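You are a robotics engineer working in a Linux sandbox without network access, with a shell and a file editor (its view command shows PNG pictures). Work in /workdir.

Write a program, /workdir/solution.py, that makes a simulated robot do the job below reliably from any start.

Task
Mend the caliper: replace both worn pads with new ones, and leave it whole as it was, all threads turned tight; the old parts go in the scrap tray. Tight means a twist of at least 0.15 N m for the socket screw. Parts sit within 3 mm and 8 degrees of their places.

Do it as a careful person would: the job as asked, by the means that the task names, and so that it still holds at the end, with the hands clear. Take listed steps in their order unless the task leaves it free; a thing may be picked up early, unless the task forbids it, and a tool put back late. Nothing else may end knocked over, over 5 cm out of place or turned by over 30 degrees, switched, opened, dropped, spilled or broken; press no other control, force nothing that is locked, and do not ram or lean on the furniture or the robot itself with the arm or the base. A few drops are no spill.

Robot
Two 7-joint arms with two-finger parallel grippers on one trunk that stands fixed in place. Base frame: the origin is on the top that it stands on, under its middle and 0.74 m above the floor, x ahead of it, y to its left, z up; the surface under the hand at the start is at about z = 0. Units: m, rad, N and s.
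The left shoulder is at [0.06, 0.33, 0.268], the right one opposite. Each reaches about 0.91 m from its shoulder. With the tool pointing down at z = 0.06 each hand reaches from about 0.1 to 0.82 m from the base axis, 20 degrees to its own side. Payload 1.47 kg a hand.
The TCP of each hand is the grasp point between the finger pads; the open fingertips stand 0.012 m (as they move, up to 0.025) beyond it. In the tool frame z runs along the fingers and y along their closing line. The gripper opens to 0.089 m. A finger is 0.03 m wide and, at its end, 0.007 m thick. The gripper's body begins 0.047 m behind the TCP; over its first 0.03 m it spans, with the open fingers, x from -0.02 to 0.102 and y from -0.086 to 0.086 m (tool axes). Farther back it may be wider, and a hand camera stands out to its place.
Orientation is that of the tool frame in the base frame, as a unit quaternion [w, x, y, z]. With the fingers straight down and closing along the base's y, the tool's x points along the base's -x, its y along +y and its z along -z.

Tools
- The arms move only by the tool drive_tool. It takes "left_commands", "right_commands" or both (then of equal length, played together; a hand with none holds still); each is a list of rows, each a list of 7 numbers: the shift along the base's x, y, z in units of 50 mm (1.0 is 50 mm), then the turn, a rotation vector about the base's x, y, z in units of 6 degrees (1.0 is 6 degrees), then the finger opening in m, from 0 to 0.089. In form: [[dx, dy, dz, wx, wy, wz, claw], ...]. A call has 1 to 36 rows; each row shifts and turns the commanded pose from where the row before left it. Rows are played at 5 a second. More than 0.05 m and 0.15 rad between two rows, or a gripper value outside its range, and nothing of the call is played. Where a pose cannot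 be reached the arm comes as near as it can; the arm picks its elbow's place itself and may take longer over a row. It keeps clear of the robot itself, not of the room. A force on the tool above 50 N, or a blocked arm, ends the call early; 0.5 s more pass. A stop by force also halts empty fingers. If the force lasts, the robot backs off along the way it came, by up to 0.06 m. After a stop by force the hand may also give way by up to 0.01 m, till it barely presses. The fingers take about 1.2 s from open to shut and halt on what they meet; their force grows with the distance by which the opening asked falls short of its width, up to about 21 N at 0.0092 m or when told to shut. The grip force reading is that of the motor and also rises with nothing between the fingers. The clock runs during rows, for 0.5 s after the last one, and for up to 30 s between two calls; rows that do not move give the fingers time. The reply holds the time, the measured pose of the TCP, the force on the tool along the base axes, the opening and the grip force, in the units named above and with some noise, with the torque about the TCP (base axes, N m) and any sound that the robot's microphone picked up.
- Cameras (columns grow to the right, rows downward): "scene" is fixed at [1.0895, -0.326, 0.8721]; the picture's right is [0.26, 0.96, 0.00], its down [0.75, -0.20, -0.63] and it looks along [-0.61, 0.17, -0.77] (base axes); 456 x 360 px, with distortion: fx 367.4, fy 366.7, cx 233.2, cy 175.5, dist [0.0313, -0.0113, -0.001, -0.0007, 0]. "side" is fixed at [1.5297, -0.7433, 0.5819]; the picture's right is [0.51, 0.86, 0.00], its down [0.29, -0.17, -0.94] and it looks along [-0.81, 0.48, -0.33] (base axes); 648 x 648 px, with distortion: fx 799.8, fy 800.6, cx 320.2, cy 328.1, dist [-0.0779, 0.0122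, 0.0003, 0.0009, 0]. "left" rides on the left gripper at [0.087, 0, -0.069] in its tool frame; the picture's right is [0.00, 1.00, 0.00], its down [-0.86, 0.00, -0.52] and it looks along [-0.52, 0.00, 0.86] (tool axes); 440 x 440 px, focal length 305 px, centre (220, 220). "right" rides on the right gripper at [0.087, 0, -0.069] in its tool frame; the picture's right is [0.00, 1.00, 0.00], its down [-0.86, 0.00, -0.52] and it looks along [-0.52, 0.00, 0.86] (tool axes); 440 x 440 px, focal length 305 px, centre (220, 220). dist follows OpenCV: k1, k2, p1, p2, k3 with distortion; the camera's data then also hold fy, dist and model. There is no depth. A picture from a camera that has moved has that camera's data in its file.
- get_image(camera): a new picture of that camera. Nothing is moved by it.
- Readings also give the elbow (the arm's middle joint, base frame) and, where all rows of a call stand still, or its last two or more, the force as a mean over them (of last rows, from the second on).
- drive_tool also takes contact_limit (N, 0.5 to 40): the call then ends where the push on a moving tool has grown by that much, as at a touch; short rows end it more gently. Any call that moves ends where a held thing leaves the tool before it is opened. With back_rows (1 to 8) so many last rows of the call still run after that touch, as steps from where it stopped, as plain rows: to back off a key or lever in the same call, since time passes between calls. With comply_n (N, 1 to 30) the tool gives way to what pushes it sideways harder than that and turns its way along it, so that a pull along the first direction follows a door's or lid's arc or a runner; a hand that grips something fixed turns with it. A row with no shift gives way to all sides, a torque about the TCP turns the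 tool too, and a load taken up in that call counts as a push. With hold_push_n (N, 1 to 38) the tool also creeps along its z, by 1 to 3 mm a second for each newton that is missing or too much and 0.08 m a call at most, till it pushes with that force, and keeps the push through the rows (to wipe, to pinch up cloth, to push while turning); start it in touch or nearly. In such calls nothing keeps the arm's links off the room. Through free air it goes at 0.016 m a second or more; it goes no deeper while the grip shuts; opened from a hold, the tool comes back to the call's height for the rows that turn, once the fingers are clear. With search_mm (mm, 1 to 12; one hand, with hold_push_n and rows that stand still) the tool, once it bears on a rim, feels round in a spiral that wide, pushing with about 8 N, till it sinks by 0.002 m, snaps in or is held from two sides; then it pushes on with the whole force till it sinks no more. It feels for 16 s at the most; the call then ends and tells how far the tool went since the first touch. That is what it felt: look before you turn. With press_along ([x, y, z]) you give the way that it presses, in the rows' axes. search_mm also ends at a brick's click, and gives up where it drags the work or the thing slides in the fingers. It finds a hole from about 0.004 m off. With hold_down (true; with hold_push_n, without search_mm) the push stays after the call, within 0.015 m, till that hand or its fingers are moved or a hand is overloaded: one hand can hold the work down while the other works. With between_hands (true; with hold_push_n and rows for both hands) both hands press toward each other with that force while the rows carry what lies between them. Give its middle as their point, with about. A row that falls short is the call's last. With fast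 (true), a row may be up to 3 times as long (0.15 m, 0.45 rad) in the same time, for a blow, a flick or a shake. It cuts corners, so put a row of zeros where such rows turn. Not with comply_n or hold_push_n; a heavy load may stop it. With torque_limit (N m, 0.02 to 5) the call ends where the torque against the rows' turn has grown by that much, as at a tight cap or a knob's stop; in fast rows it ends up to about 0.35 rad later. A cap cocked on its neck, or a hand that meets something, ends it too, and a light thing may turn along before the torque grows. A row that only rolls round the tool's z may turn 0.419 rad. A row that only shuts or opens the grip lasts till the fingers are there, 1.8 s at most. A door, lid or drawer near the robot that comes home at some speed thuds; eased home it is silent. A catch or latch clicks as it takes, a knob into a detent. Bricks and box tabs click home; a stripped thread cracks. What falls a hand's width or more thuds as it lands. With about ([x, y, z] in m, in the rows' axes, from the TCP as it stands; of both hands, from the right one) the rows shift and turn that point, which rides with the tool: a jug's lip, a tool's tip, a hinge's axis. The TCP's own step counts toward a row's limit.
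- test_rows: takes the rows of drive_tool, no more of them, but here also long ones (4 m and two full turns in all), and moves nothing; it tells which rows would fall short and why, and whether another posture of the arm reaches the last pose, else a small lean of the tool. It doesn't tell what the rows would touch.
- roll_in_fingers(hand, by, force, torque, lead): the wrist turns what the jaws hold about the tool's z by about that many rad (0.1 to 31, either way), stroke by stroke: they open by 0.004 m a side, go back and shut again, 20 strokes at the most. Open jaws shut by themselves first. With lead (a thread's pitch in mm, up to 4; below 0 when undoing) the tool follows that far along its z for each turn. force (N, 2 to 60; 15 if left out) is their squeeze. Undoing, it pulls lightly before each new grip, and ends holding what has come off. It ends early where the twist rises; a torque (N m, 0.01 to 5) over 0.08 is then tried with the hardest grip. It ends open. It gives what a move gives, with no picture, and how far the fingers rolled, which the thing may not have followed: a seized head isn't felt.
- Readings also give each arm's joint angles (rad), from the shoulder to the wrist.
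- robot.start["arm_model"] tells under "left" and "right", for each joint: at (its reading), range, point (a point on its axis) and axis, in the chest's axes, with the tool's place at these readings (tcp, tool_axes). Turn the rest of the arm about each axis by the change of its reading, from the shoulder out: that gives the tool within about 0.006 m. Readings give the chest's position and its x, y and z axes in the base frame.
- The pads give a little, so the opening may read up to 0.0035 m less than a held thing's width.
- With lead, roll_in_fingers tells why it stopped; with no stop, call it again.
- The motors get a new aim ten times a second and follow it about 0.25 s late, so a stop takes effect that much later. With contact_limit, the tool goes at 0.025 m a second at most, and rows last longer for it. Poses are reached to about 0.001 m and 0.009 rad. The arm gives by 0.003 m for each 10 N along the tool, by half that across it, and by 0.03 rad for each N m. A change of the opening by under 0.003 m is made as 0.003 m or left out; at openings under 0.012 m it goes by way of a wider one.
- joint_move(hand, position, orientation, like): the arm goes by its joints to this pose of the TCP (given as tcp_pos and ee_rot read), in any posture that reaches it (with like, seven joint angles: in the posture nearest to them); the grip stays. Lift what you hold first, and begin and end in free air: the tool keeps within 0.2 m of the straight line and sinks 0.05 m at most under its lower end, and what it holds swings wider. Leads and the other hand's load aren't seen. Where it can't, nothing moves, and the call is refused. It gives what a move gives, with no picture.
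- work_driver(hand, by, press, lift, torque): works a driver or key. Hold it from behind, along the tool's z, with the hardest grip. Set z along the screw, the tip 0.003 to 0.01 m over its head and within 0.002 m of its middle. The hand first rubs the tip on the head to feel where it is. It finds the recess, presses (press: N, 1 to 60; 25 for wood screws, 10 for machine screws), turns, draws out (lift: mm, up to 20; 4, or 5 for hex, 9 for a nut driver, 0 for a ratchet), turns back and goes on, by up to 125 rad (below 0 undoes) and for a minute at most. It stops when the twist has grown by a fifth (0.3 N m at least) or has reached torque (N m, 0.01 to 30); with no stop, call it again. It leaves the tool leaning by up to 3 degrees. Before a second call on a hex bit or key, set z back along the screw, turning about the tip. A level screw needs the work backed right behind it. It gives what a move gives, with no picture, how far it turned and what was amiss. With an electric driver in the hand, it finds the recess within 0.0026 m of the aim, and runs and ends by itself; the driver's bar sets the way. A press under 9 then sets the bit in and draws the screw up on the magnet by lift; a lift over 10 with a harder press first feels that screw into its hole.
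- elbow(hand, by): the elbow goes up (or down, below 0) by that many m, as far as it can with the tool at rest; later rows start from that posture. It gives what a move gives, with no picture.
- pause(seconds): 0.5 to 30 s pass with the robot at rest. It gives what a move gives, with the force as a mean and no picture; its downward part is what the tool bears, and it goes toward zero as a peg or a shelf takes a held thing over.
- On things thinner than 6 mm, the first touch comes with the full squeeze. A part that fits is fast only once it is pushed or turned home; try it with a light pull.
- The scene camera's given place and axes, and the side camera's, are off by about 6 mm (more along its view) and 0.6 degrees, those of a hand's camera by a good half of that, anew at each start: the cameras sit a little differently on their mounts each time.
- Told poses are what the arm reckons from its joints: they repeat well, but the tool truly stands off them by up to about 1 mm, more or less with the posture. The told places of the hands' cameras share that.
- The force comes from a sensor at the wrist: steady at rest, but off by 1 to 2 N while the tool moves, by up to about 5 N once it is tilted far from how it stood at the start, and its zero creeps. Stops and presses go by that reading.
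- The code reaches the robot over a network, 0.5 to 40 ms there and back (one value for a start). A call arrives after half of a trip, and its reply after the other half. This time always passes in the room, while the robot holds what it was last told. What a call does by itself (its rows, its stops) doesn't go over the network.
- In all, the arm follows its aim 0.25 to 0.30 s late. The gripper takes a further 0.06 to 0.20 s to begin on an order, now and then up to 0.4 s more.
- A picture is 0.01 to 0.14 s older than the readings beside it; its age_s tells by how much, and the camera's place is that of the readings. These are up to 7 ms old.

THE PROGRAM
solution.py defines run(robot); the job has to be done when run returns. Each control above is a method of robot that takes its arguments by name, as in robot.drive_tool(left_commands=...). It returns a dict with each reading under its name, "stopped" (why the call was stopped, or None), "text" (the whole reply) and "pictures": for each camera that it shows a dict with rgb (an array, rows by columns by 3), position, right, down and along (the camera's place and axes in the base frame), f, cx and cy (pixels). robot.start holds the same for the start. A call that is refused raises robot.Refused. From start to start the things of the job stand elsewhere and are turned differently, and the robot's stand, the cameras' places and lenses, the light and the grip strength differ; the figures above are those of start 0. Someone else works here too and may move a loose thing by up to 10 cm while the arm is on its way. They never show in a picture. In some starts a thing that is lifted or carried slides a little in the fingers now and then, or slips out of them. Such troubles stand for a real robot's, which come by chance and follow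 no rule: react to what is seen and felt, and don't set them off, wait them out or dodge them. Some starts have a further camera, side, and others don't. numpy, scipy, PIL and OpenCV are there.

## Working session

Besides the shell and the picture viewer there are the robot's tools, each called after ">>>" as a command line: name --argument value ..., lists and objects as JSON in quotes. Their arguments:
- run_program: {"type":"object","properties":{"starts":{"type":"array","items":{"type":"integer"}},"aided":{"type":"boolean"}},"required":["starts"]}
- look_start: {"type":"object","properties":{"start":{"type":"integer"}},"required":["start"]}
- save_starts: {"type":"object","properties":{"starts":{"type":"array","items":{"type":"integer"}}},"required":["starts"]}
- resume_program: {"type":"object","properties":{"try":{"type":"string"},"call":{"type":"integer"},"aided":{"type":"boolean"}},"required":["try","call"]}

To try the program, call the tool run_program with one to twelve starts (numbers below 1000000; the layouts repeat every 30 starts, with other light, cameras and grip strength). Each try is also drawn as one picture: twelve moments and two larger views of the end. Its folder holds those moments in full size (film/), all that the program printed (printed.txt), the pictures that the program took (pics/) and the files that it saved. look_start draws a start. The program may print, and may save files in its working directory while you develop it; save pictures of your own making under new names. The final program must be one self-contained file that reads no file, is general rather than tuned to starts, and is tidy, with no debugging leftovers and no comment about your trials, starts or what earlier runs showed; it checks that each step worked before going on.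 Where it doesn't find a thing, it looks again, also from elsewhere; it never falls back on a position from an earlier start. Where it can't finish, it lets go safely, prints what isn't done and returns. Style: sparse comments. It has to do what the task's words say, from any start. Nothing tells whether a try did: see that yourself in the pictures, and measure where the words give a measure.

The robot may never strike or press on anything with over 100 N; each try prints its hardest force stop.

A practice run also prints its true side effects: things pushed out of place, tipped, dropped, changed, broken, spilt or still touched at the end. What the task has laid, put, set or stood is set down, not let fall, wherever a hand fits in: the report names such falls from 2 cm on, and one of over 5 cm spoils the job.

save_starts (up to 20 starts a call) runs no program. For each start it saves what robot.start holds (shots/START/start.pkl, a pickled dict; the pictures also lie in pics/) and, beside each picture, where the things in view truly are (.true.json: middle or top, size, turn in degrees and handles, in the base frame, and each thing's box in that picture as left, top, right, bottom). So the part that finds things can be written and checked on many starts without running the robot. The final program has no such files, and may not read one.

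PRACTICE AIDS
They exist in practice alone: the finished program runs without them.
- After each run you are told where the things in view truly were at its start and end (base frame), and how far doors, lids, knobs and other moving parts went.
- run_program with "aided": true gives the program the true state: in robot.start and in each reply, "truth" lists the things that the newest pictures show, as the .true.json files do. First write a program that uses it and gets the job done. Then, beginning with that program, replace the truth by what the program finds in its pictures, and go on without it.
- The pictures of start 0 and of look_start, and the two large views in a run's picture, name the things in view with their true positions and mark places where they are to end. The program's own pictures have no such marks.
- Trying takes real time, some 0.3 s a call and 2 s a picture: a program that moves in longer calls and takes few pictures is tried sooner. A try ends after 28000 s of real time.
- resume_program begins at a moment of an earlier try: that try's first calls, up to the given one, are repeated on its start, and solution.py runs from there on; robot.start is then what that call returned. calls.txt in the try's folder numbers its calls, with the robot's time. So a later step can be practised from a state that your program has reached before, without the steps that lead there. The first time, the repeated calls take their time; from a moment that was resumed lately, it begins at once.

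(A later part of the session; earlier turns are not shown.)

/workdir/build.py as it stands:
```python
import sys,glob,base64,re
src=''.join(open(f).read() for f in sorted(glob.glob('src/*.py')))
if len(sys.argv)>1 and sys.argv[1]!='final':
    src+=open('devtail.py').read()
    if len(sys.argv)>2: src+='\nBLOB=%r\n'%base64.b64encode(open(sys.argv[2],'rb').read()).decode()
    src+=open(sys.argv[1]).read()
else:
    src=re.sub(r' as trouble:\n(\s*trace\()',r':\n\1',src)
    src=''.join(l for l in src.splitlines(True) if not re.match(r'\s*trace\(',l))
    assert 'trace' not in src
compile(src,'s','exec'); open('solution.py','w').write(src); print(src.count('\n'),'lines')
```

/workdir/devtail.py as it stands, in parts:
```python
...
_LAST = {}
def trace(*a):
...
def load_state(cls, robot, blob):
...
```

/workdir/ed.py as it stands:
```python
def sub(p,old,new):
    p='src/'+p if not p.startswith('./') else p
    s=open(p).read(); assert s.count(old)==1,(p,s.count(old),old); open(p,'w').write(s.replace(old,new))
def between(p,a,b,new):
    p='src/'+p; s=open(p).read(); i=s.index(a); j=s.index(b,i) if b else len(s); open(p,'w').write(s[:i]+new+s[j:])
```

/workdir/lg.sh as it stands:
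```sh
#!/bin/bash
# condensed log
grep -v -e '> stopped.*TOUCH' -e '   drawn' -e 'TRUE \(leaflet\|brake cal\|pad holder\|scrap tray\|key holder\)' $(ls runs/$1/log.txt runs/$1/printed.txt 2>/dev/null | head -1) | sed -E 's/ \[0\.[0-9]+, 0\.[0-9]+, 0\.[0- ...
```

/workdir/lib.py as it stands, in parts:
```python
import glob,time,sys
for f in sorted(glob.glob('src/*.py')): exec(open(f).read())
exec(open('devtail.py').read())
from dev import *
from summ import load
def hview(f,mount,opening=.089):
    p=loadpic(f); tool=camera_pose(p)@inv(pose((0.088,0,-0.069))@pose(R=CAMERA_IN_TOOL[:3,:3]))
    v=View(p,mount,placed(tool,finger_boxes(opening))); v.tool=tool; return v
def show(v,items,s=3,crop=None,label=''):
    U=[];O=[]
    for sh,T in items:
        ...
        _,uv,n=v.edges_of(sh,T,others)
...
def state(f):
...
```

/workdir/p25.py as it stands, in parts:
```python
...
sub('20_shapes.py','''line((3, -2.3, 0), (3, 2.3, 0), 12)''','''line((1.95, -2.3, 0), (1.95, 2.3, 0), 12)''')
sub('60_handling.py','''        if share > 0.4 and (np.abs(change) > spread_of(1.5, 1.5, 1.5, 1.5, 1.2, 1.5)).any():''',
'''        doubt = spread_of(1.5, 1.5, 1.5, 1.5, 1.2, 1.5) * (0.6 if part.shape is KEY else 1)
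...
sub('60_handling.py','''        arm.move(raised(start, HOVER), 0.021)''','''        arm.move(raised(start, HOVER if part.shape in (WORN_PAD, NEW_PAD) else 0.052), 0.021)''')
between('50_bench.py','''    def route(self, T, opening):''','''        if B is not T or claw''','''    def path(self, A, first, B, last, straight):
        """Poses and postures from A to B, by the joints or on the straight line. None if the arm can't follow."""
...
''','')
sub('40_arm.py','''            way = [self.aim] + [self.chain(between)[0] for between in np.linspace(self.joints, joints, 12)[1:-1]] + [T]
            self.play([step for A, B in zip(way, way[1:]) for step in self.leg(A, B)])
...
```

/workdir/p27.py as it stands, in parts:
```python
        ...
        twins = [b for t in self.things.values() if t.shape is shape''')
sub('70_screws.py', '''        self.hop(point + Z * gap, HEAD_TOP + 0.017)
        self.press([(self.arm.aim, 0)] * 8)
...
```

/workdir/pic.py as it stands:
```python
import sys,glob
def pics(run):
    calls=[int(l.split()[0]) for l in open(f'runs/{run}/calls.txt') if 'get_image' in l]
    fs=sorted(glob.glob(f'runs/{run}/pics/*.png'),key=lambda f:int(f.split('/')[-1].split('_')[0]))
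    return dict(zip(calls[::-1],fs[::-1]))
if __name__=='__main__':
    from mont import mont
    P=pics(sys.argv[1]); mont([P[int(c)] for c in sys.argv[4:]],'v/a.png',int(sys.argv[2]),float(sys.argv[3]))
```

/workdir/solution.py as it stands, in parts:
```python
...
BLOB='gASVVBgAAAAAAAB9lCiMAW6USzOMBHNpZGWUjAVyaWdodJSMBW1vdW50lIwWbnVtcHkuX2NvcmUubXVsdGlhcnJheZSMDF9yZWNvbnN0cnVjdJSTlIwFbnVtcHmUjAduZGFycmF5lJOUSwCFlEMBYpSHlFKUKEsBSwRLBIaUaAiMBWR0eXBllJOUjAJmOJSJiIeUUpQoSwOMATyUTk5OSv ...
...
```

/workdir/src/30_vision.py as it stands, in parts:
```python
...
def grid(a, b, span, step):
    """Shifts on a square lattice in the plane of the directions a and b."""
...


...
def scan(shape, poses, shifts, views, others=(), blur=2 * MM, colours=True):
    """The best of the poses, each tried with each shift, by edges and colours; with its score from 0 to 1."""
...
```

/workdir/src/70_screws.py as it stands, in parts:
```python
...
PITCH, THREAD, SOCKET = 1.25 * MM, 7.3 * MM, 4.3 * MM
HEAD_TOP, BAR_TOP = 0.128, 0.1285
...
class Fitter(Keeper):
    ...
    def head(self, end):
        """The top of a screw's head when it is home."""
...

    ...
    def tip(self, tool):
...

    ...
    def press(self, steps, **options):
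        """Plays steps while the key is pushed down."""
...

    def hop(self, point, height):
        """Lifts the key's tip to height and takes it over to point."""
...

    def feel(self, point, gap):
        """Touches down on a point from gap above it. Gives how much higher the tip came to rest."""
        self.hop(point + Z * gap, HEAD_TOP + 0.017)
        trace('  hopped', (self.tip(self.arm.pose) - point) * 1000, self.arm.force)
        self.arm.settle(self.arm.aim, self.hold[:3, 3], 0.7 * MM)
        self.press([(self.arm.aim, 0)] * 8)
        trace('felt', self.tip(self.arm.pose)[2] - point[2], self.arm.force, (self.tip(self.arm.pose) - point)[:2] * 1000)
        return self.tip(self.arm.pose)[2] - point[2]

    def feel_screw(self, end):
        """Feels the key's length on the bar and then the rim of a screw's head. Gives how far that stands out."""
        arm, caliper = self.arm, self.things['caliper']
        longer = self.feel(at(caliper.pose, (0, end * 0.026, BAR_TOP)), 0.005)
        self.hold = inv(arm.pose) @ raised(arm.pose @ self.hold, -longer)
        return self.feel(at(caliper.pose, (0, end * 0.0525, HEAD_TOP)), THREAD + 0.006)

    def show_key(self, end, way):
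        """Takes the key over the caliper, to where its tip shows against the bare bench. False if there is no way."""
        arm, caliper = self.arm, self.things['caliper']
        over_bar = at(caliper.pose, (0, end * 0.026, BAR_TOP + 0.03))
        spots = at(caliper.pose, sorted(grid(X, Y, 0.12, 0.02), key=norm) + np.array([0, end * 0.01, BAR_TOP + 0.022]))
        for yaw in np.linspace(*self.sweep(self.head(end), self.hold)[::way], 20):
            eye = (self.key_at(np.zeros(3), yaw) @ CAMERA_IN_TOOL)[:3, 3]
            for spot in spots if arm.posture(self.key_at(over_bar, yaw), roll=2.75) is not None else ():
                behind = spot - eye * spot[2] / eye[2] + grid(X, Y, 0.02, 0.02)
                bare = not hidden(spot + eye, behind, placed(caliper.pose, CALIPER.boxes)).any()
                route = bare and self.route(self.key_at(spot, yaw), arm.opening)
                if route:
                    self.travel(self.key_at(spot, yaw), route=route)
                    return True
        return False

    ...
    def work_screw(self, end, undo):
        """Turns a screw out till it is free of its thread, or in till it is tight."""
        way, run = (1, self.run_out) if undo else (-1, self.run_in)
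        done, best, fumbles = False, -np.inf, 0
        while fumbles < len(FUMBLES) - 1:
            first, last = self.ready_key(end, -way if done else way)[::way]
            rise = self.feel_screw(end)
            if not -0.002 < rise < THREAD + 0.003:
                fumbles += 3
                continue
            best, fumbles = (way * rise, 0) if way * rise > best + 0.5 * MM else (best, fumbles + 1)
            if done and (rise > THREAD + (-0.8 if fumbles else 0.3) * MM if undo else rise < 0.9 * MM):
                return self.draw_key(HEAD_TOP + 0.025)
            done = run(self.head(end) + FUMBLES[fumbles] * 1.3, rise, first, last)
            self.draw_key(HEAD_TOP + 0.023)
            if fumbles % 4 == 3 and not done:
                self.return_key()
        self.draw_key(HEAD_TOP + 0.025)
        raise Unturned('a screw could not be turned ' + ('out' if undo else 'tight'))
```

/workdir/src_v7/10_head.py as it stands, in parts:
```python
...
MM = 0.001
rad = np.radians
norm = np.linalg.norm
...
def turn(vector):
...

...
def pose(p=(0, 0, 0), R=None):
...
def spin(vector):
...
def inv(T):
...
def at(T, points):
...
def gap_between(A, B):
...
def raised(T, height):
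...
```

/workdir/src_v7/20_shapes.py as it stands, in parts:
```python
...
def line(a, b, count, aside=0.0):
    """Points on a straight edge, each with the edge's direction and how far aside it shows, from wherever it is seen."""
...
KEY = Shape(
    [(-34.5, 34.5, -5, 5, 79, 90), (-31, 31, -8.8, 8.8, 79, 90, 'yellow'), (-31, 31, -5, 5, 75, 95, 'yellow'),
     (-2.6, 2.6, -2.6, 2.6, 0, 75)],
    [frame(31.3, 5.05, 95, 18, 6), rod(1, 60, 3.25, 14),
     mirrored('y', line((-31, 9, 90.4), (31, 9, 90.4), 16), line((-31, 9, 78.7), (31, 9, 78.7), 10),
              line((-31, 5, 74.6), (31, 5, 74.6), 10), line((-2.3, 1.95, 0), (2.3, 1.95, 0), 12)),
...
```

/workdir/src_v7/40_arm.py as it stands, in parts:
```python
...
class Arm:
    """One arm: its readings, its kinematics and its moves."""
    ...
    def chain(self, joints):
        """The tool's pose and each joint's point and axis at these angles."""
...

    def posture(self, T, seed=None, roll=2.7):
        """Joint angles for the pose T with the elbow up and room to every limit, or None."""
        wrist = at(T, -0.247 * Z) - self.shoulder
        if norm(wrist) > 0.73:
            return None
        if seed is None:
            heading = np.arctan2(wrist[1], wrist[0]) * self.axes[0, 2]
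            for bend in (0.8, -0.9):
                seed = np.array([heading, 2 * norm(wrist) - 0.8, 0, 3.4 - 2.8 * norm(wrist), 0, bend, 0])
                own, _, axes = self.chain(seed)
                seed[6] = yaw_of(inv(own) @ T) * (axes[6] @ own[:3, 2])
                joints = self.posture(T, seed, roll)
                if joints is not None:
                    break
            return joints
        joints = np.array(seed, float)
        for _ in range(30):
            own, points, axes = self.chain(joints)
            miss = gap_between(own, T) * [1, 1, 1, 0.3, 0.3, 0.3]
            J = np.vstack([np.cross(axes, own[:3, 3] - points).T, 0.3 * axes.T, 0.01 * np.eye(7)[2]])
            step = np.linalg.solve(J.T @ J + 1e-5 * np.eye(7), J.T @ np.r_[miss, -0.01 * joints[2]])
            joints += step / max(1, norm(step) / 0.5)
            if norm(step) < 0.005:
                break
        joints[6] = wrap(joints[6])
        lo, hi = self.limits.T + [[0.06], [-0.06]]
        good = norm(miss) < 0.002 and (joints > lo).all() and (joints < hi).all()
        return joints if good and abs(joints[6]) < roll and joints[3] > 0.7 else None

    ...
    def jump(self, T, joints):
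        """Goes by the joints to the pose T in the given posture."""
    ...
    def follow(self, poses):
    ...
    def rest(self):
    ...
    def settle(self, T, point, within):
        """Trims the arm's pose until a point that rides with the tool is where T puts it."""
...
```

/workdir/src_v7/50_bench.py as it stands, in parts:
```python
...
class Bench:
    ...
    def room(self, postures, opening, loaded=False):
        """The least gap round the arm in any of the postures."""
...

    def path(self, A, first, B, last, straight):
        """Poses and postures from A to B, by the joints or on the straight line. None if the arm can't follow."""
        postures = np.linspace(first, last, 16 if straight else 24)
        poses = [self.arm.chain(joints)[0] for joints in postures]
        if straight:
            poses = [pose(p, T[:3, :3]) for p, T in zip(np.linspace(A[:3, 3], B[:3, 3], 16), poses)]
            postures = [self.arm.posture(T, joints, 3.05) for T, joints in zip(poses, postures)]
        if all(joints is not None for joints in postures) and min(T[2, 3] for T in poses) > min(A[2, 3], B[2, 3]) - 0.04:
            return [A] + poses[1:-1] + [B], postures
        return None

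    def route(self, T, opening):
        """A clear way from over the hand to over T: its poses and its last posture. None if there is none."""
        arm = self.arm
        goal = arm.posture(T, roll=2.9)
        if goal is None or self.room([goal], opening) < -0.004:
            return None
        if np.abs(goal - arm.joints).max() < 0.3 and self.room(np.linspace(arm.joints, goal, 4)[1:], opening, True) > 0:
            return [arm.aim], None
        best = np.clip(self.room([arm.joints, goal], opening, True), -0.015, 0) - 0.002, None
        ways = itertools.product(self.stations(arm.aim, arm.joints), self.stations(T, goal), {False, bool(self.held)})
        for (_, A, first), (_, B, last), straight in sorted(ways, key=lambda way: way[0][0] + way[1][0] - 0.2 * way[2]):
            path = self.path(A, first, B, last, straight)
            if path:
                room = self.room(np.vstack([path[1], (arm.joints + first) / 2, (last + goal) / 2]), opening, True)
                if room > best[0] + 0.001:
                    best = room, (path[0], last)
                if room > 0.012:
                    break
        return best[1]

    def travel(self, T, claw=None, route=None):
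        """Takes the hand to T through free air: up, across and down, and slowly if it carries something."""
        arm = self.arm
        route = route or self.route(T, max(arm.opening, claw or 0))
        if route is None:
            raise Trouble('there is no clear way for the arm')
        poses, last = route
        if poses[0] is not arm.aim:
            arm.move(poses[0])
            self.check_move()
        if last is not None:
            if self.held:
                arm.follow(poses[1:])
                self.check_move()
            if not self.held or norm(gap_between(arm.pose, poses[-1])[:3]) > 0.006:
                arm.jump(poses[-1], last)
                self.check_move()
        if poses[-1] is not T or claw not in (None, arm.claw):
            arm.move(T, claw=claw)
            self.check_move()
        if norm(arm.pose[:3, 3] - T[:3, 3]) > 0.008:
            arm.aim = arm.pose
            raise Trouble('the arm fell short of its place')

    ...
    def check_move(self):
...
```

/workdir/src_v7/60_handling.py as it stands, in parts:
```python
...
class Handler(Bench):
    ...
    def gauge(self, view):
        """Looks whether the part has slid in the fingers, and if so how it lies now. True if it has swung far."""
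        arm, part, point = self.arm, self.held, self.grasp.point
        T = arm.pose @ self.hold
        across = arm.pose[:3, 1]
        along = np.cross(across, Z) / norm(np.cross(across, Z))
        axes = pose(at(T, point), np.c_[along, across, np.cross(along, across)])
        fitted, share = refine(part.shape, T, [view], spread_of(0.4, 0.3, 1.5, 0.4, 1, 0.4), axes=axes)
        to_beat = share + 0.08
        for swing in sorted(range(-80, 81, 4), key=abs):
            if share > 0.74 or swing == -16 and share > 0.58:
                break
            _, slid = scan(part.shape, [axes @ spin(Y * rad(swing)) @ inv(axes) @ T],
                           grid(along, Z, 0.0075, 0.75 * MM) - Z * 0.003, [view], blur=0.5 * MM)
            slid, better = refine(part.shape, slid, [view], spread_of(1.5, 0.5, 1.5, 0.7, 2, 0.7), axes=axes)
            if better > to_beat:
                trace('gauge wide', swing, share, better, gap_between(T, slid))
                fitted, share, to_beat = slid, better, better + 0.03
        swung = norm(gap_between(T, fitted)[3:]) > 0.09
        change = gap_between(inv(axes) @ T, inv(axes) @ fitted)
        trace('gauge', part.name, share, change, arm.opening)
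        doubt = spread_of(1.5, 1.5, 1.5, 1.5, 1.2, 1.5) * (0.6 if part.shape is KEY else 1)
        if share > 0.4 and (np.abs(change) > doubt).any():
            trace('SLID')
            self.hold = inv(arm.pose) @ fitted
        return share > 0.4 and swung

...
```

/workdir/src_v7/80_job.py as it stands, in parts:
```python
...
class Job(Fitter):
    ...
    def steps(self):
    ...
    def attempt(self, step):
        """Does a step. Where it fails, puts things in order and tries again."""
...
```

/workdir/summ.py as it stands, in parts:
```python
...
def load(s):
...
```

View /workdir/v/a.png

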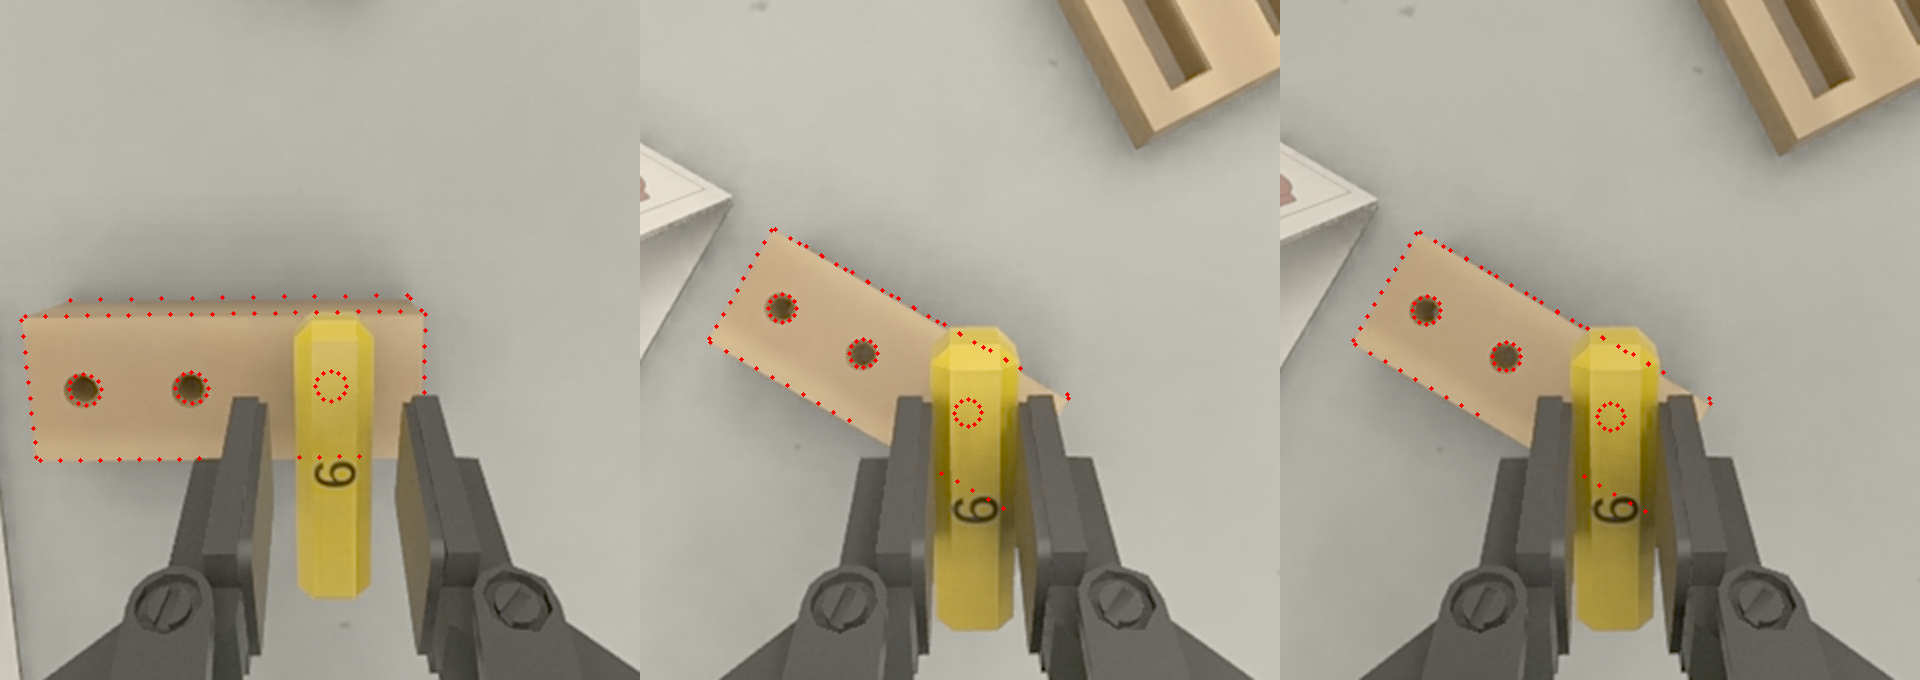

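```bash
cd /workdir && cat > p28.py <<'E'
from ed import *
sub('60_handling.py', '''        to_beat = share + 0.08
''', '''        to_beat = share + 0.08
        slides = np.vstack([grid(along, Z, 0.0075, 0.75 * MM) - Z * z for z in (0.003, 0.018)[:1 + (part.shape is KEY)]])
''')
sub('60_handling.py', '''            _, slid = scan(part.shape, [axes @ spin(Y * rad(swing)) @ inv(axes) @ T],
                           grid(along, Z, 0.0075, 0.75 * MM) - Z * 0.003, [view], blur=0.5 * MM)
''', '''            _, slid = scan(part.shape, [axes @ spin(Y * rad(swing)) @ inv(axes) @ T], slides, [view], blur=0.5 * MM)
''')
between('70_screws.py', "    def feel(self, point, gap):", "    def show_key", '''    def feel(self, point, gap):
        """Touches down on a point from gap above it. Gives how much higher the tip came to rest."""
        arm = self.arm
        self.hop(point + Z * gap, HEAD_TOP + 0.017)
        arm.settle(arm.aim, self.hold[:3, 3], MM)
        free = arm.force[2]
        for rows in (8, 5, 5):
            self.press([(arm.aim, 0)] * rows)
            trace('felt', self.tip(arm.pose)[2] - point[2], arm.force, free)
            if arm.force[2] > free + 1.7:
                break
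        return self.tip(arm.pose)[2] - point[2]

    def feel_screw(self, end, bearing):
        """Feels the key's length on the bar and then the rim of a screw's head. Gives how far that stands out."""
        arm, caliper = self.arm, self.things['caliper']
        longer = self.feel(at(caliper.pose, (0, end * 0.026, BAR_TOP)), 0.005)
        self.hold = inv(arm.pose) @ raised(arm.pose @ self.hold, -longer)
        return self.feel(self.head(end) - turn(Z * bearing) @ caliper.pose[:3, 1] * end * 0.0047, THREAD + 0.006)

''')
sub('70_screws.py', "rise = self.feel_screw(end)", "rise = self.feel_screw(end, 0.5 * fumbles)")
E
python3 p28.py; cat > e10.py <<'E'
_play = Arm.play
def play(self, steps, **kw):
    j0, T0 = self.joints.copy(), self.aim
    r = _play(self, steps, **kw)
    plan = self.posture(self.pose, self.joints, 3.1)
    trace('PLAY', len(steps), self.joints, plan, 'room', JOB.room([self.joints], self.opening), plan is not None and JOB.room([plan], self.opening))
    REC.append((j0, T0, [T for T, _ in steps], self.joints.copy())); pickle.dump((REC, self.robot.start['arm_model']), open('rec.pkl', 'wb'))
    return r
Arm.play = play
REC = []
def run(robot):
    global JOB
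    job, tag = load_state(Job, robot, BLOB); JOB = job
    for k, (name, step) in list(enumerate(job.steps()))[tag:tag + 3]:
        trace('=====', k, name); job.attempt(step)
E
python3 build.py e10.py runs/051_start179/state_600.pkl
```

```text
1992 lines
```

>>> resume_program --try "051_start179" --call 600 --aided true

```text
start 179: the program ran to its end; ended at 1298 s after 59 calls; force stops 0; side effects: none; picture: runs/053_start179/film.png
truly, at the start (base frame, m): new brake pad middle [0.7, -0.548, 0.04], turned 53.0 degrees; pad spring middle [0.724, -0.2, 0.099], turned 90.0 degrees; new brake pad middle [0.661, -0.519, 0.04], turned 53.0 degrees; pad spring middle [0.676, -0.2, 0.099], turned 90.0 degrees; retaining bar middle [0.7, -0.2, 0.119], turned 90.0 degrees; socket screw middle [0.758, -0.2, 0.114], turned 90.0 degrees; socket screw middle [0.642, -0.2, 0.114], turned 90.0 degrees; worn pad middle [0.722, -0.2, 0.072], turned 90.0 degrees; worn pad middle [0.678, -0.2, 0.072], turned -90.0 degrees; scrap tray top [0.675, 0.083, 0.004], turned 96.0 degrees; leaflet middle [0.424, -0.192, 0.133], turned 86.0 degrees; hex key middle [0.47, -0.541, 0.054], turned 177.0 degrees; scrap tray middle [0.675, 0.083, 0.015], turned 96.0 degrees; key holder middle [0.472, -0.506, 0.018], turned 87.0 degrees; brake caliper middle [0.7, -0.2, 0.072], turned 90.0 degrees
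truly, at the end (base frame, m): new brake pad middle [0.719, -0.2, 0.072], turned 90.0 degrees; pad spring middle [0.56, -0.34, 0.009], turned 90.0 degrees; new brake pad middle [0.661, -0.519, 0.04], turned 53.0 degrees; pad spring middle [0.559, -0.099, 0.009], turned 90.0 degrees; retaining bar middle [0.62, -0.42, 0.01], turned 120.0 degrees; socket screw middle [0.67, -0.391, 0.014], turned -78.0 degrees; socket screw middle [0.569, -0.449, 0.014], turned 69.0 degrees; worn pad middle [0.672, 0.117, 0.009], turned -176.0 degrees; worn pad middle [0.679, 0.041, 0.009], turned 4.0 degrees; scrap tray top [0.675, 0.083, 0.004], turned 96.0 degrees; brake caliper middle [0.7, -0.2, 0.072], turned 90.0 degrees; leaflet middle [0.424, -0.192, 0.133], turned 86.0 degrees; scrap tray middle [0.675, 0.083, 0.015], turned 96.0 degrees; pad holder middle [0.682, -0.534, 0.013], turned 53.0 degrees; key holder middle [0.471, -0.504, 0.018], turned 86.0 degrees; hex key middle [0.468, -0.539, 0.054], turned -4.0 degrees
[617 1232s] TROUBLE ARM PRESS hardest press of base, trunk or arm so far: 31 N
```

```bash
cd /workdir && ./lg.sh 053_start179 200 | grep -e PLAY -e === -e leant| head -44; cat > t44.py <<'E'
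from t30 import *
REC,model=pickle.load(open('runs/053_start179/rec.pkl','rb'))
st=pickle.load(open('runs/051_start179/state_600.pkl','rb'))
class R: pass
r=R(); r.start=pickle.load(open(sorted(glob.glob('shots/*/start.pkl'))[0],'rb')); r.start['arm_model']=model
arm=Arm(r,'right'); arm.home=st['home']
np.set_printoptions(precision=2,suppress=True,linewidth=200)
def track(j,Ts,w=0.3):
    j=j.copy()
    for T in Ts:
        for _ in range(3):
            own,points,axes=arm.chain(j)
            miss=gap_between(own,T); J=np.vstack([np.cross(axes,own[:3,3]-points).T,axes.T])
            j+=np.linalg.pinv(J)@miss
    return j
for j0,T0,Ts,j1 in REC:
    if np.abs(j1-j0).max()>0.03:
        p=track(j0,Ts); e=lambda j: arm.chain(j)[1][3]
        print(len(Ts),'j3 %.2f -> %.2f minnorm %.2f'%(j0[2],j1[2],p[2]),'elbow',e(j1),e(p),e(arm.posture(Ts[-1],j1,3.1)))
E
python3 t44.py
```

```text
[600 0s] ===== 6 scrap worn pad 1
[602 1208s] PLAY 1 [ 0.178 0.82 0.031 0.904 -0.021 1.419 0.201] [0.1929 0.8164 0.0001 0.9092 0.002 1.4173 0.1904] room 0.069 0.0694
[604 1209s] PLAY 2 [ 0.18 0.808 0.028 1.091 -0.026 1.234 0.206] [ 0.1962 0.805 0.0001 1.0946 -0.0066 1.2327 0.1961] room 0.0142 0.0148
[605 1212s] PLAY 8 [ 0.18 0.831 0.028 1.145 -0.028 1.157 0.206] [ 0.196 0.8287 0.0002 1.1487 -0.0068 1.1549 0.1965] room 0.0026 0.0026
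[606 1213s] PLAY 2 [ 0.18 0.831 0.028 1.145 -0.028 1.157 0.206] [ 0.1958 0.829 0.0002 1.1479 -0.0068 1.1554 0.1963] room -0.0008 -0.0001
[607 1215s] PLAY 7 [ 0.18 0.81 0.028 1.098 -0.026 1.225 0.206] [ 0.1959 0.8082 0.0001 1.1007 -0.0066 1.2234 0.1958] room 0.0099 0.01
[608 1216s] PLAY 3 [ 0.182 0.798 0.028 0.942 -0.024 1.393 0.204] [ 0.1956 0.7962 0.0007 0.9439 -0.0067 1.3922 0.1949] room 0.069 0.0693
[609 1217s] PLAY 2 [ 0.185 0.834 0.026 0.766 -0.024 1.532 0.202] [ 0.1961 0.8282 0.0006 0.7754 -0.0066 1.5287 0.1944] room 0.0816 0.0834
[610 1222s] PLAY 19 [ 0.038 1.052 0.684 1.169 0.264 0.812 -1.477] [ 0.4235 0.9459 0.0005 1.1218 0.9431 1.0042 -1.7475] room 0.0281 0.0571
[612 1223s] PLAY 1 [ 0.044 1.07 0.684 1.169 0.262 0.798 -1.485] [ 0.4258 0.9623 0.0005 1.1197 0.9484 0.9956 -1.7593] room 0.0229 0.0524
[613 1224s] PLAY 2 [ 0.044 1.072 0.682 1.162 0.262 0.803 -1.484] [ 0.4251 0.9648 0.0005 1.1161 0.9467 0.9943 -1.756 ] room 0.0223 0.0517
[614 1225s] PLAY 2 [ 0.044 1.072 0.682 1.162 0.262 0.803 -1.484] [ 0.425 0.9646 0.0005 1.1161 0.9466 0.9944 -1.7558] room 0.0223 0.0517
[615 1226s] PLAY 2 [ 0.045 1.072 0.682 1.162 0.262 0.801 -1.482] [ 0.4269 0.9639 0.0005 1.1164 0.9467 0.9933 -1.7543] room 0.0223 0.052
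[616 1227s] PLAY 2 [ 0.042 1.068 0.684 1.171 0.262 0.799 -1.484] [ 0.4249 0.9623 0.0005 1.1178 0.9455 0.9985 -1.7564] room 0.0235 0.0524
[617 1232s] <drive_tool> the right forearm leant on something, up to 31 N
[617 1232s] PLAY 25 [ 0.051 1.148 0.674 1.161 0.255 0.745 -1.534] [ 0.4274 1.0386 0.0006 1.1078 0.9808 0.95 -1.8214] room -0.0003 0.0303
[618 1234s] <drive_tool> the right forearm leant on something, up to 31 N
[618 1234s] PLAY 2 [ 0.049 1.147 0.679 1.166 0.258 0.737 -1.539] [ 0.4303 1.0346 0.0007 1.1131 0.9903 0.9438 -1.8295] room 0.0001 0.0023
[619 1235s] <drive_tool> the right forearm leant on something, up to 30 N
[619 1235s] PLAY 4 [ 0.051 0.997 0.663 1.166 0.298 0.848 -1.459] [ 0.422 0.8999 0.0004 1.1233 0.9215 1.0281 -1.7053] room 0.0438 0.066
[621 1237s] ===== 7 scrap worn pad 2
[624 1241s] PLAY 2 [0.208 0.627 0. 1.388 0.01 1.143 0.204] [ 0.2066 0.625 -0.0001 1.3906 0.0103 1.1421 0.2039] room 0.014 0.0143
[625 1243s] PLAY 2 [ 0.206 0.623 -0.002 1.395 0.01 1.14 0.202] [ 0.205 0.622 -0.0002 1.3963 0.0104 1.1394 0.2021] room 0.0138 0.014
[626 1244s] PLAY 2 [ 0.206 0.623 -0.002 1.395 0.01 1.14 0.202] [ 0.2052 0.622 -0.0002 1.396 0.0104 1.1397 0.2023] room 0.0138 0.0141
[627 1246s] PLAY 8 [0.206 0.656 0. 1.433 0.01 1.068 0.201] [ 0.2054 0.6553 -0. 1.435 0.0106 1.0675 0.2019] room 0.0036 0.0032
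[628 1247s] PLAY 2 [0.206 0.656 0. 1.433 0.01 1.066 0.201] [0.2049 0.6534 0. 1.4389 0.0124 1.0631 0.2005] room -0.0 -0.0003
[629 1249s] PLAY 7 [0.206 0.628 0. 1.4 0.01 1.129 0.202] [ 0.2052 0.6264 -0. 1.4015 0.0103 1.1298 0.2024] room 0.0093 0.0093
[630 1251s] PLAY 3 [0.204 0.588 0. 1.283 0.009 1.286 0.204] [0.2047 0.5871 0.0001 1.2848 0.0096 1.2858 0.2036] room 0.0686 0.0683
[631 1252s] PLAY 2 [0.204 0.583 0. 1.176 0.009 1.398 0.204] [0.2047 0.5807 0. 1.1799 0.0094 1.3971 0.2047] room 0.1087 0.1085
[632 1256s] PLAY 18 [-0.065 0.969 0.628 1.278 0.368 0.864 -1.611] [ 0.3204 0.876 0.0003 1.2362 0.9345 1.0522 -1.8466] room 0.0495 0.0688
[634 1257s] PLAY 1 [-0.063 0.99 0.625 1.276 0.367 0.85 -1.621] [ 0.3205 0.8966 0.0003 1.2325 0.9434 1.0437 -1.8624] room 0.0433 0.0584
[635 1262s] PLAY 25 [-0.058 1.063 0.621 1.267 0.363 0.805 -1.667] [ 0.3229 0.9683 0.0004 1.219 0.9742 1.011 -1.9182] room 0.022 0.0269
[636 1263s] PLAY 2 [-0.056 1.065 0.621 1.269 0.363 0.801 -1.667] [ 0.324 0.9705 0.0004 1.2185 0.9754 1.0093 -1.9193] room 0.0021 0.0019
[637 1264s] PLAY 4 [-0.073 0.922 0.641 1.26 0.363 0.915 -1.566] [ 0.3152 0.8289 0.0003 1.2188 0.9068 1.0965 -1.7914] room 0.0634 0.0696
[639 1266s] ===== 8 fit new pad 1
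[642 1270s] PLAY 2 [-0.307 0.773 -0.017 1.264 -0.016 1.031 0.326] [-0.3171 0.7722 -0.0006 1.2655 -0.0302 1.0318 0.3339] room 0.0198 0.0196
[644 1272s] PLAY 2 [-0.311 0.771 -0.017 1.262 -0.014 1.035 0.321] [-0.3218 0.7695 -0.0006 1.2643 -0.0297 1.0356 0.3289] room 0.0213 0.021
[645 1273s] PLAY 2 [-0.311 0.773 -0.017 1.264 -0.014 1.033 0.321] [-0.3218 0.7704 -0.0006 1.2663 -0.0298 1.0327 0.329 ] room 0.0193 0.0199
[646 1274s] PLAY 2 [-0.309 0.773 -0.017 1.262 -0.016 1.033 0.323] [-0.3196 0.7706 -0.0006 1.2661 -0.03 1.0327 0.3313] room 0.0204 0.0203
[647 1277s] PLAY 8 [-0.307 0.812 -0.019 1.292 -0.014 0.965 0.325] [-0.3191 0.8106 -0.0008 1.2945 -0.0312 0.9643 0.3342] room 0.0021 0.002
[648 1278s] PLAY 2 [-0.311 0.805 -0.016 1.304 -0.01 0.955 0.321] [-0.3207 0.8018 -0.0006 1.3076 -0.0241 0.9539 0.3289] room -0.0004 -0.0007
[649 1280s] PLAY 7 [-0.309 0.77 -0.017 1.281 -0.009 1.012 0.319] [-0.3207 0.7682 -0.0006 1.2846 -0.0232 1.0106 0.3273] room 0.036 0.0356
[650 1282s] PLAY 3 [-0.309 0.719 -0.019 1.187 -0.007 1.155 0.316] [-0.3207 0.7174 -0.0006 1.1912 -0.0215 1.1546 0.3237] room 0.0833 0.0822
[651 1285s] PLAY 15 [ 0.122 0.838 0.154 0.833 -0.106 1.48 0.232] [0.192 0.8322 0.0006 0.8357 0.0064 1.4781 0.1875] room 0.0803 0.0822
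2 j3 0.03 -> 0.03 minnorm 0.03 elbow [ 0.3  -0.28  0.43] [ 0.3  -0.28  0.43] [ 0.3  -0.28  0.43]
8 j3 0.03 -> 0.03 minnorm 0.03 elbow [ 0.31 -0.28  0.43] [ 0.31 -0.28  0.43] [ 0.31 -0.28  0.43]
7 j3 0.03 -> 0.03 minnorm 0.03 elbow [ 0.3  -0.28  0.43] [ 0.3  -0.28  0.43] [ 0.3  -0.28  0.43]
3 j3 0.03 -> 0.03 minnorm 0.03 elbow [ 0.3  -0.28  0.43] [ 0.3  -0.28  0.43] [ 0.3  -0.28  0.43]
2 j3 0.03 -> 0.03 minnorm 0.03 elbow [ 0.31 -0.28  0.43] [ 0.31 -0.28  0.43] [ 0.31 -0.28  0.43]
19 j3 0.03 -> 0.68 minnorm 0.68 elbow [ 0.33 -0.29  0.38] [ 0.33 -0.29  0.38] [ 0.31 -0.22  0.4 ]
25 j3 0.68 -> 0.67 minnorm 0.68 elbow [ 0.34 -0.28  0.35] [ 0.34 -0.28  0.35] [ 0.31 -0.21  0.37]
4 j3 0.68 -> 0.66 minnorm 0.69 elbow [ 0.33 -0.28  0.39] [ 0.33 -0.29  0.39] [ 0.3  -0.22  0.41]
2 j3 -0.00 -> 0.00 minnorm -0.00 elbow [ 0.27 -0.29  0.47] [ 0.27 -0.29  0.48] [ 0.27 -0.29  0.48]
8 j3 -0.00 -> 0.00 minnorm -0.00 elbow [ 0.28 -0.28  0.47] [ 0.28 -0.28  0.47] [ 0.28 -0.28  0.47]
7 j3 0.00 -> 0.00 minnorm -0.00 elbow [ 0.27 -0.29  0.47] [ 0.27 -0.29  0.47] [ 0.27 -0.29  0.47]
3 j3 0.00 -> 0.00 minnorm -0.00 elbow [ 0.26 -0.29  0.48] [ 0.26 -0.29  0.48] [ 0.26 -0.29  0.48]
2 j3 0.00 -> 0.00 minnorm -0.00 elbow [ 0.26 -0.29  0.48] [ 0.26 -0.29  0.48] [ 0.26 -0.29  0.48]
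18 j3 0.00 -> 0.63 minnorm 0.62 elbow [ 0.33 -0.32  0.4 ] [ 0.33 -0.32  0.4 ] [ 0.31 -0.25  0.41]
25 j3 0.62 -> 0.62 minnorm 0.62 elbow [ 0.34 -0.32  0.37] [ 0.34 -0.31  0.37] [ 0.32 -0.24  0.39]
4 j3 0.62 -> 0.64 minnorm 0.64 elbow [ 0.32 -0.32  0.41] [ 0.32 -0.32  0.41] [ 0.3  -0.25  0.43]
2 j3 -0.01 -> -0.02 minnorm -0.01 elbow [ 0.29 -0.4   0.44] [ 0.29 -0.4   0.44] [ 0.29 -0.41  0.44]
8 j3 -0.02 -> -0.02 minnorm -0.02 elbow [ 0.3  -0.41  0.43] [ 0.3  -0.41  0.43] [ 0.29 -0.41  0.43]
7 j3 -0.02 -> -0.02 minnorm -0.02 elbow [ 0.29 -0.4   0.44] [ 0.29 -0.4   0.44] [ 0.29 -0.41  0.44]
3 j3 -0.02 -> -0.02 minnorm -0.02 elbow [ 0.28 -0.4   0.45] [ 0.28 -0.4   0.45] [ 0.28 -0.4   0.45]
15 j3 -0.02 -> 0.15 minnorm 0.17 elbow [ 0.31 -0.29  0.43] [ 0.31 -0.29  0.43] [ 0.31 -0.28  0.43]
2 j3 0.15 -> 0.15 minnorm 0.15 elbow [ 0.31 -0.29  0.43] [ 0.31 -0.29  0.43] [ 0.3  -0.28  0.43]
1 j3 0.15 -> 0.15 minnorm 0.15 elbow [ 0.31 -0.29  0.43] [ 0.31 -0.29  0.43] [ 0.3  -0.28  0.43]
27 j3 0.15 -> 0.14 minnorm 0.15 elbow [ 0.31 -0.3   0.42] [ 0.31 -0.3   0.42] [ 0.31 -0.28  0.42]
4 j3 0.14 -> 0.14 minnorm 0.15 elbow [ 0.31 -0.29  0.43] [ 0.31 -0.29  0.43] [ 0.3  -0.28  0.43]
```

```bash
cd /workdir && cat > p29.py <<'E'
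from ed import *
sub('40_arm.py', '''    def posture(self, T, seed=None, roll=2.7):
        """Joint angles for the pose T with the elbow up and room to every limit, or None."""
''', '''    def posture(self, T, seed=None, roll=2.7, pull=0.0):
        """Joint angles for the pose T with room to every limit, or None: those next to seed, or with the elbow up."""
''')
sub('40_arm.py', "joints = self.posture(T, seed, roll)", "joints = self.posture(T, seed, roll, 0.01)")
sub('40_arm.py', "0.01 * np.eye(7)[2]", "pull * np.eye(7)[2]")
sub('40_arm.py', "-0.01 * joints[2]", "-pull * joints[2]")
between('50_bench.py', "    def path(self, A", "    def route", '''    def path(self, A, first, B, last, straight):
        """Poses to pass and postures from A to B, by the joints or on the straight line. None if the arm can't follow."""
        postures = np.linspace(first, last, 16 if straight else 24)
        poses = [self.arm.chain(joints)[0] for joints in postures]
        if not straight:
            return ([A, B], postures) if min(T[2, 3] for T in poses) > min(A[2, 3], B[2, 3]) - 0.04 else None
        poses, postures = [pose(p, T[:3, :3]) for p, T in zip(np.linspace(A[:3, 3], B[:3, 3], 16), poses)], [first]
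        for T in poses[1:]:
            postures.append(self.arm.posture(T, postures[-1], 3.05))
            if postures[-1] is None or abs(postures[-1][6] - postures[-2][6]) > 1:
                return None
        return [A] + poses[1:-1] + [B], np.vstack([postures, np.linspace(postures[-1], last, 5)[1:]])

''')
sub('50_bench.py', '''        if last is not None:
            if self.held:
                arm.follow(poses[1:])
                self.check_move()
            if not self.held or norm(gap_between(arm.pose, poses[-1])[:3]) > 0.006:
                arm.jump(poses[-1], last)
                self.check_move()
''', '''        trace('travel', bool(self.held), len(poses))
        if len(poses) > 2:
            arm.follow(poses[1:])
            self.check_move()
        if len(poses) == 2 or len(poses) > 2 and np.abs(arm.joints - last).max() > 0.12:
            arm.jump(poses[-1], last)
            self.check_move()
''')
E
python3 p29.py; cat mock.py
```

```text
# kinematic mock: checks planning on every layout
from lib import *
import t2, sys
class Fake:
    def __init__(s,st): s.start=st
LOG=[]
import lib
def trace(*a): pass
lib.trace=trace
def m_play(self,steps,**o):
    for T,claw in steps:
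        q=self.posture(T,self.joints,3.05)
        if q is None and T[2,3]<.3: LOG.append('unreach %s'%np.round(T[:3,3],3))
        elif q is not None:
            if np.abs(q-self.joints).max()>0.7: LOG.append('jointjump %s'%np.round(q-self.joints,1))
            self.joints=q
        self.aim=self.pose=T; self.claw=claw; self.opening=max(claw,JOB.want) if claw==0 else claw
    self.stopped=None; self.t=getattr(self,'t',0)+len(steps)*.2+.5
    return True
def m_jump(self,T,q): self.aim=self.pose=T; self.joints=q; self.t=getattr(self,'t',0)+3
Arm.play,Arm.jump,Arm.view=m_play,m_jump,lambda s:None
class M(Job):
    want=0
    def inspect(s,*a): return False
    def locate(s,*a): return False
    def gauge(s,*a,**k): pass
    def plan(s,part,places,choice):
        g,T=Job.plan(s,part,places,choice)
        if g:
            s.want=g.width
            LOG.append('%s w%.0f lean%.0f->%.0f tilt%.0f'%(part.name.replace(' ',''),g.width*1000,np.degrees(np.arccos(-g.tool[2,2])),np.degrees(np.arccos(-(T@g.tool)[2,2])),np.degrees(np.arccos(min(T[2,2],1)))))
        return g,T
    def feel(s,*a): Job.feel(s,*a); return 0
    def lower(s,target,entry):
        s.arm.move(target@inv(s.hold)); return 0
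    def work_screw(s,end,undo):
        a,b=s.ready_key(end,1 if undo else -1)[::1 if undo else -1]
        if undo: LOG.append('sweep %.0f'%np.degrees(b-a))
        s.feel_screw(end)
        s.stroke(s.head(end),0,a,b);s.stroke(s.head(end),.007,a,b); s.arm.move(raised(s.arm.aim,.03))
    def find_caliper(s):
        s.add('caliper',CALIPER,s.true['caliper'])
        for arm in s.arms: arm.move(raised(arm.aim,max(.42-arm.aim[2,3],0)))
        s.arm,w=sorted(s.arms,key=lambda a:-norm(a.shoulder-s.true['caliper'][:3,3])); s.park(); s.arm=w
    def find_leaflet(s): s.add('leaflet',LEAFLET,s.true['leaflet'])
    def find(s,k):
        n=[]; Arm.view=lambda a:n.append(1); s.look(s.true[k][:3,3],.33); Arm.view=lambda a:None
        if not n: LOG.append('NOLOOK '+k)
        return s.add(k,FIRST_LOOKS[k][0],s.true[k])
    def calibrate(s): s.travel(pose(s.true['caliper'][:3,3])@flat(0,0,np.pi,.24)@DOWN)
def draw(job,tag):
    im=np.full((420,420,3),255,np.uint8); c=job.things['caliper'].pose[:3,3]
    px=lambda P:np.c_[210-(P[:,1]-c[1])*350,210-(P[:,0]-c[0])*350].astype(np.int32)
    for t in job.things.values():
        for B,h in placed(t.pose,t.shape.boxes): cv2.polylines(im,[cv2.convexHull(px(at(B,CORNERS*h)))],True,(200,0,0) if t.name[:3] in('bar','spr','wor') else (0,0,0))
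    for B,h in TRUNK+ARM_BASES: cv2.polylines(im,[cv2.convexHull(px(at(B,CORNERS*h)))],True,(0,0,255))
    cv2.putText(im,str(tag),(3,14),0,.5,(0,120,0)); return im
ims=[]; ALL=[t2.truth(s)[1] for s in range(30)]
MI=np.diag([1.,-1,1,1]); ALL+=[{k:MI@T@(MI if k=='holder' else np.diag([-1.,1,1,1])) for k,T in o.items()} for o in ALL]
for s in (map(int,sys.argv[1:]) if sys.argv[1:] else range(30)):
    d,o=t2.truth(s)
    if 'caliper' not in o: print(s,'no caliper'); continue
    for k in set(FIRST_LOOKS)-set(o):
        def dist(o2): return sum(norm(o2[n][:3,3]-o[n][:3,3]) for n in o)/len(o) if all(n in o2 for n in o) and k in o2 else 9
        o2=min(ALL,key=dist); o[k]=pose(o['caliper'][:3,3]-o2['caliper'][:3,3])@o2[k]; print(' (guessed %s %.2f)'%(k,dist(o2)),end='')
    JOB=job=M(Fake(d)); job.true=o; LOG.clear(); t0=time.time()
    try:
        job.prepare()
        for name,f in job.steps():
            if name=='fit new pad 1': ims.append(draw(job,s))
            f()
        res='OK'
    except Trouble as e:
        ims.append(draw(job,'%d fail'%s))
        if len(sys.argv)==2: raise
        res='FAIL at %s: %s'%(name,e)
    print(s,res,'%.0fs cpu'%(time.time()-t0),'|'.join(LOG),flush=True)
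if ims: sheet(ims,'v/mock.png',min(5,len(ims)))
```

```bash
cd /workdir && sed -i 's/s.feel_screw(end)/s.feel_screw(end,0)/; s/^def trace(\*a): pass/def trace(*a):\n    if a==("travel",True,2): LOG.append("JOINTS")/' mock.py && (timeout 550 python3 mock.py $(seq 0 14) > m1.txt 2>&1 & timeout 550 python3 mock.py $(seq 15 29) > m2.txt 2>&1; wait); cat m1.txt m2.txt | sed -E 's/[a-z0-9]+ w[0-9]+ lean[0-9]+->[0-9]+ tilt[0-9]+\|?//g' | cut -c1-200; cat m1.txt m2.txt | grep -o -E '^( \(g[^)]*\))*[0-9]+ OK|^[0-9]+ OK.*cpu key w18 lean[0-9]+' | grep lean | awk '{print $1,$NF}' | tr '\n' ' '
```

```text
0 OK 9s cpu sweep 300|sweep 300|
 (guessed tray 0.29)1 OK 11s cpu sweep 300|sweep 300|JOINTS|JOINTS
 (guessed holder 0.06)2 OK 11s cpu sweep 300|sweep 300|unreach [0.634 0.549 0.221]|
 (guessed holder 0.02)3 OK 8s cpu sweep 300|sweep 300|
 (guessed tray 0.13)4 OK 7s cpu sweep 300|sweep 300|
5 OK 11s cpu sweep 300|unreach [ 0.605 -0.1    0.259]|sweep 240|unreach [ 0.606 -0.101  0.259]|
6 OK 9s cpu sweep 300|sweep 300|
 (guessed holder 0.14)7 OK 8s cpu sweep 300|sweep 300|
8 OK 10s cpu sweep 300|sweep 300|
 (guessed holder 0.03)9 OK 12s cpu sweep 300|sweep 300|
 (guessed holder 0.01)10 OK 9s cpu sweep 300|sweep 300|
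11 OK 10s cpu sweep 300|sweep 300|
12 OK 9s cpu sweep 300|sweep 300|
 (guessed holder 0.03)13 OK 13s cpu sweep 300|sweep 300|unreach [0.634 0.549 0.221]|
14 OK 15s cpu sweep 120|sweep 240|
15 OK 8s cpu sweep 300|sweep 300|
 (guessed tray 0.14)16 OK 7s cpu sweep 300|sweep 300|
 (guessed tray 0.13)17 OK 8s cpu sweep 300|sweep 300|
18 OK 10s cpu sweep 300|sweep 300|
19 OK 12s cpu sweep 300|sweep 300|
 (guessed tray 0.03)20 OK 7s cpu sweep 300|sweep 300|
 (guessed holder 0.03)21 OK 12s cpu sweep 300|sweep 300|unreach [0.634 0.549 0.221]|
 (guessed tray 0.34)22 OK 12s cpu sweep 300|sweep 300|JOINTS|JOINTS|JOINTS|JOINTS
23 OK 8s cpu sweep 300|sweep 300|
 (guessed holder 0.05) (guessed tray 0.04)24 OK 12s cpu sweep 300|sweep 300|unreach [0.634 0.549 0.221]|
25 OK 10s cpu sweep 300|sweep 300|
26 OK 12s cpu sweep 300|sweep 300|unreach [0.634 0.549 0.221]|
27 OK 12s cpu sweep 300|sweep 300|
 (guessed holder 0.05) (guessed tray 0.04)28 OK 11s cpu sweep 300|sweep 300|unreach [0.634 0.549 0.221]|
 (guessed tray 0.04)29 OK 14s cpu sweep 120|sweep 240|
0 lean0 5 lean20 6 lean0 8 lean0 11 lean0 12 lean0 14 lean20 15 lean0 18 lean0 19 lean0 23 lean0 25 lean0 26 lean0 27 lean0 
```

```bash
cd /workdir && ./lg.sh 051_start177 220 | awk -F'[][ ]' '$2>=214 && $2<=224' | grep -v TRUE; cat > e11.py <<'E'
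def run(robot):
    job, tag = load_state(Job, robot, BLOB); arm = job.arm; _LAST['n'] = 262
    arm.aim = arm.pose; key = job.held; key.pose = arm.pose @ job.hold; job.held = None; key.lost = True; key.base = None
    job.attempt(job.recover)
    for k, (name, step) in list(enumerate(job.steps()))[tag:4]:
        trace('=====', k, name); job.attempt(step)
E
python3 build.py e11.py runs/051_start173/state_099.pkl
```

```text
[215 393s] gripped 0.03 [ 0.1 0.2 0.5 -1.2 -1.4 1.5] [ 0.86 -0.85 0.11]
[218 402s] <drive_tool> right hand out of reach, approached as far as the arm can: row 15 (row 15: the arm would meet the other arm; short by 0.018 m and 0.105 rad)
[220 405s] TROUBLE the arm fell short of its place
[223 414s] gauge worn pad 2 0.708 [ 0. -0.2 -0.2 -4.6 -9.8 -5.7] 0.03
[223 414s] locate tray 0.898 [ 1.4 -0.2 -0.2 -0.6 -0.3 -2.2]
1985 lines
```

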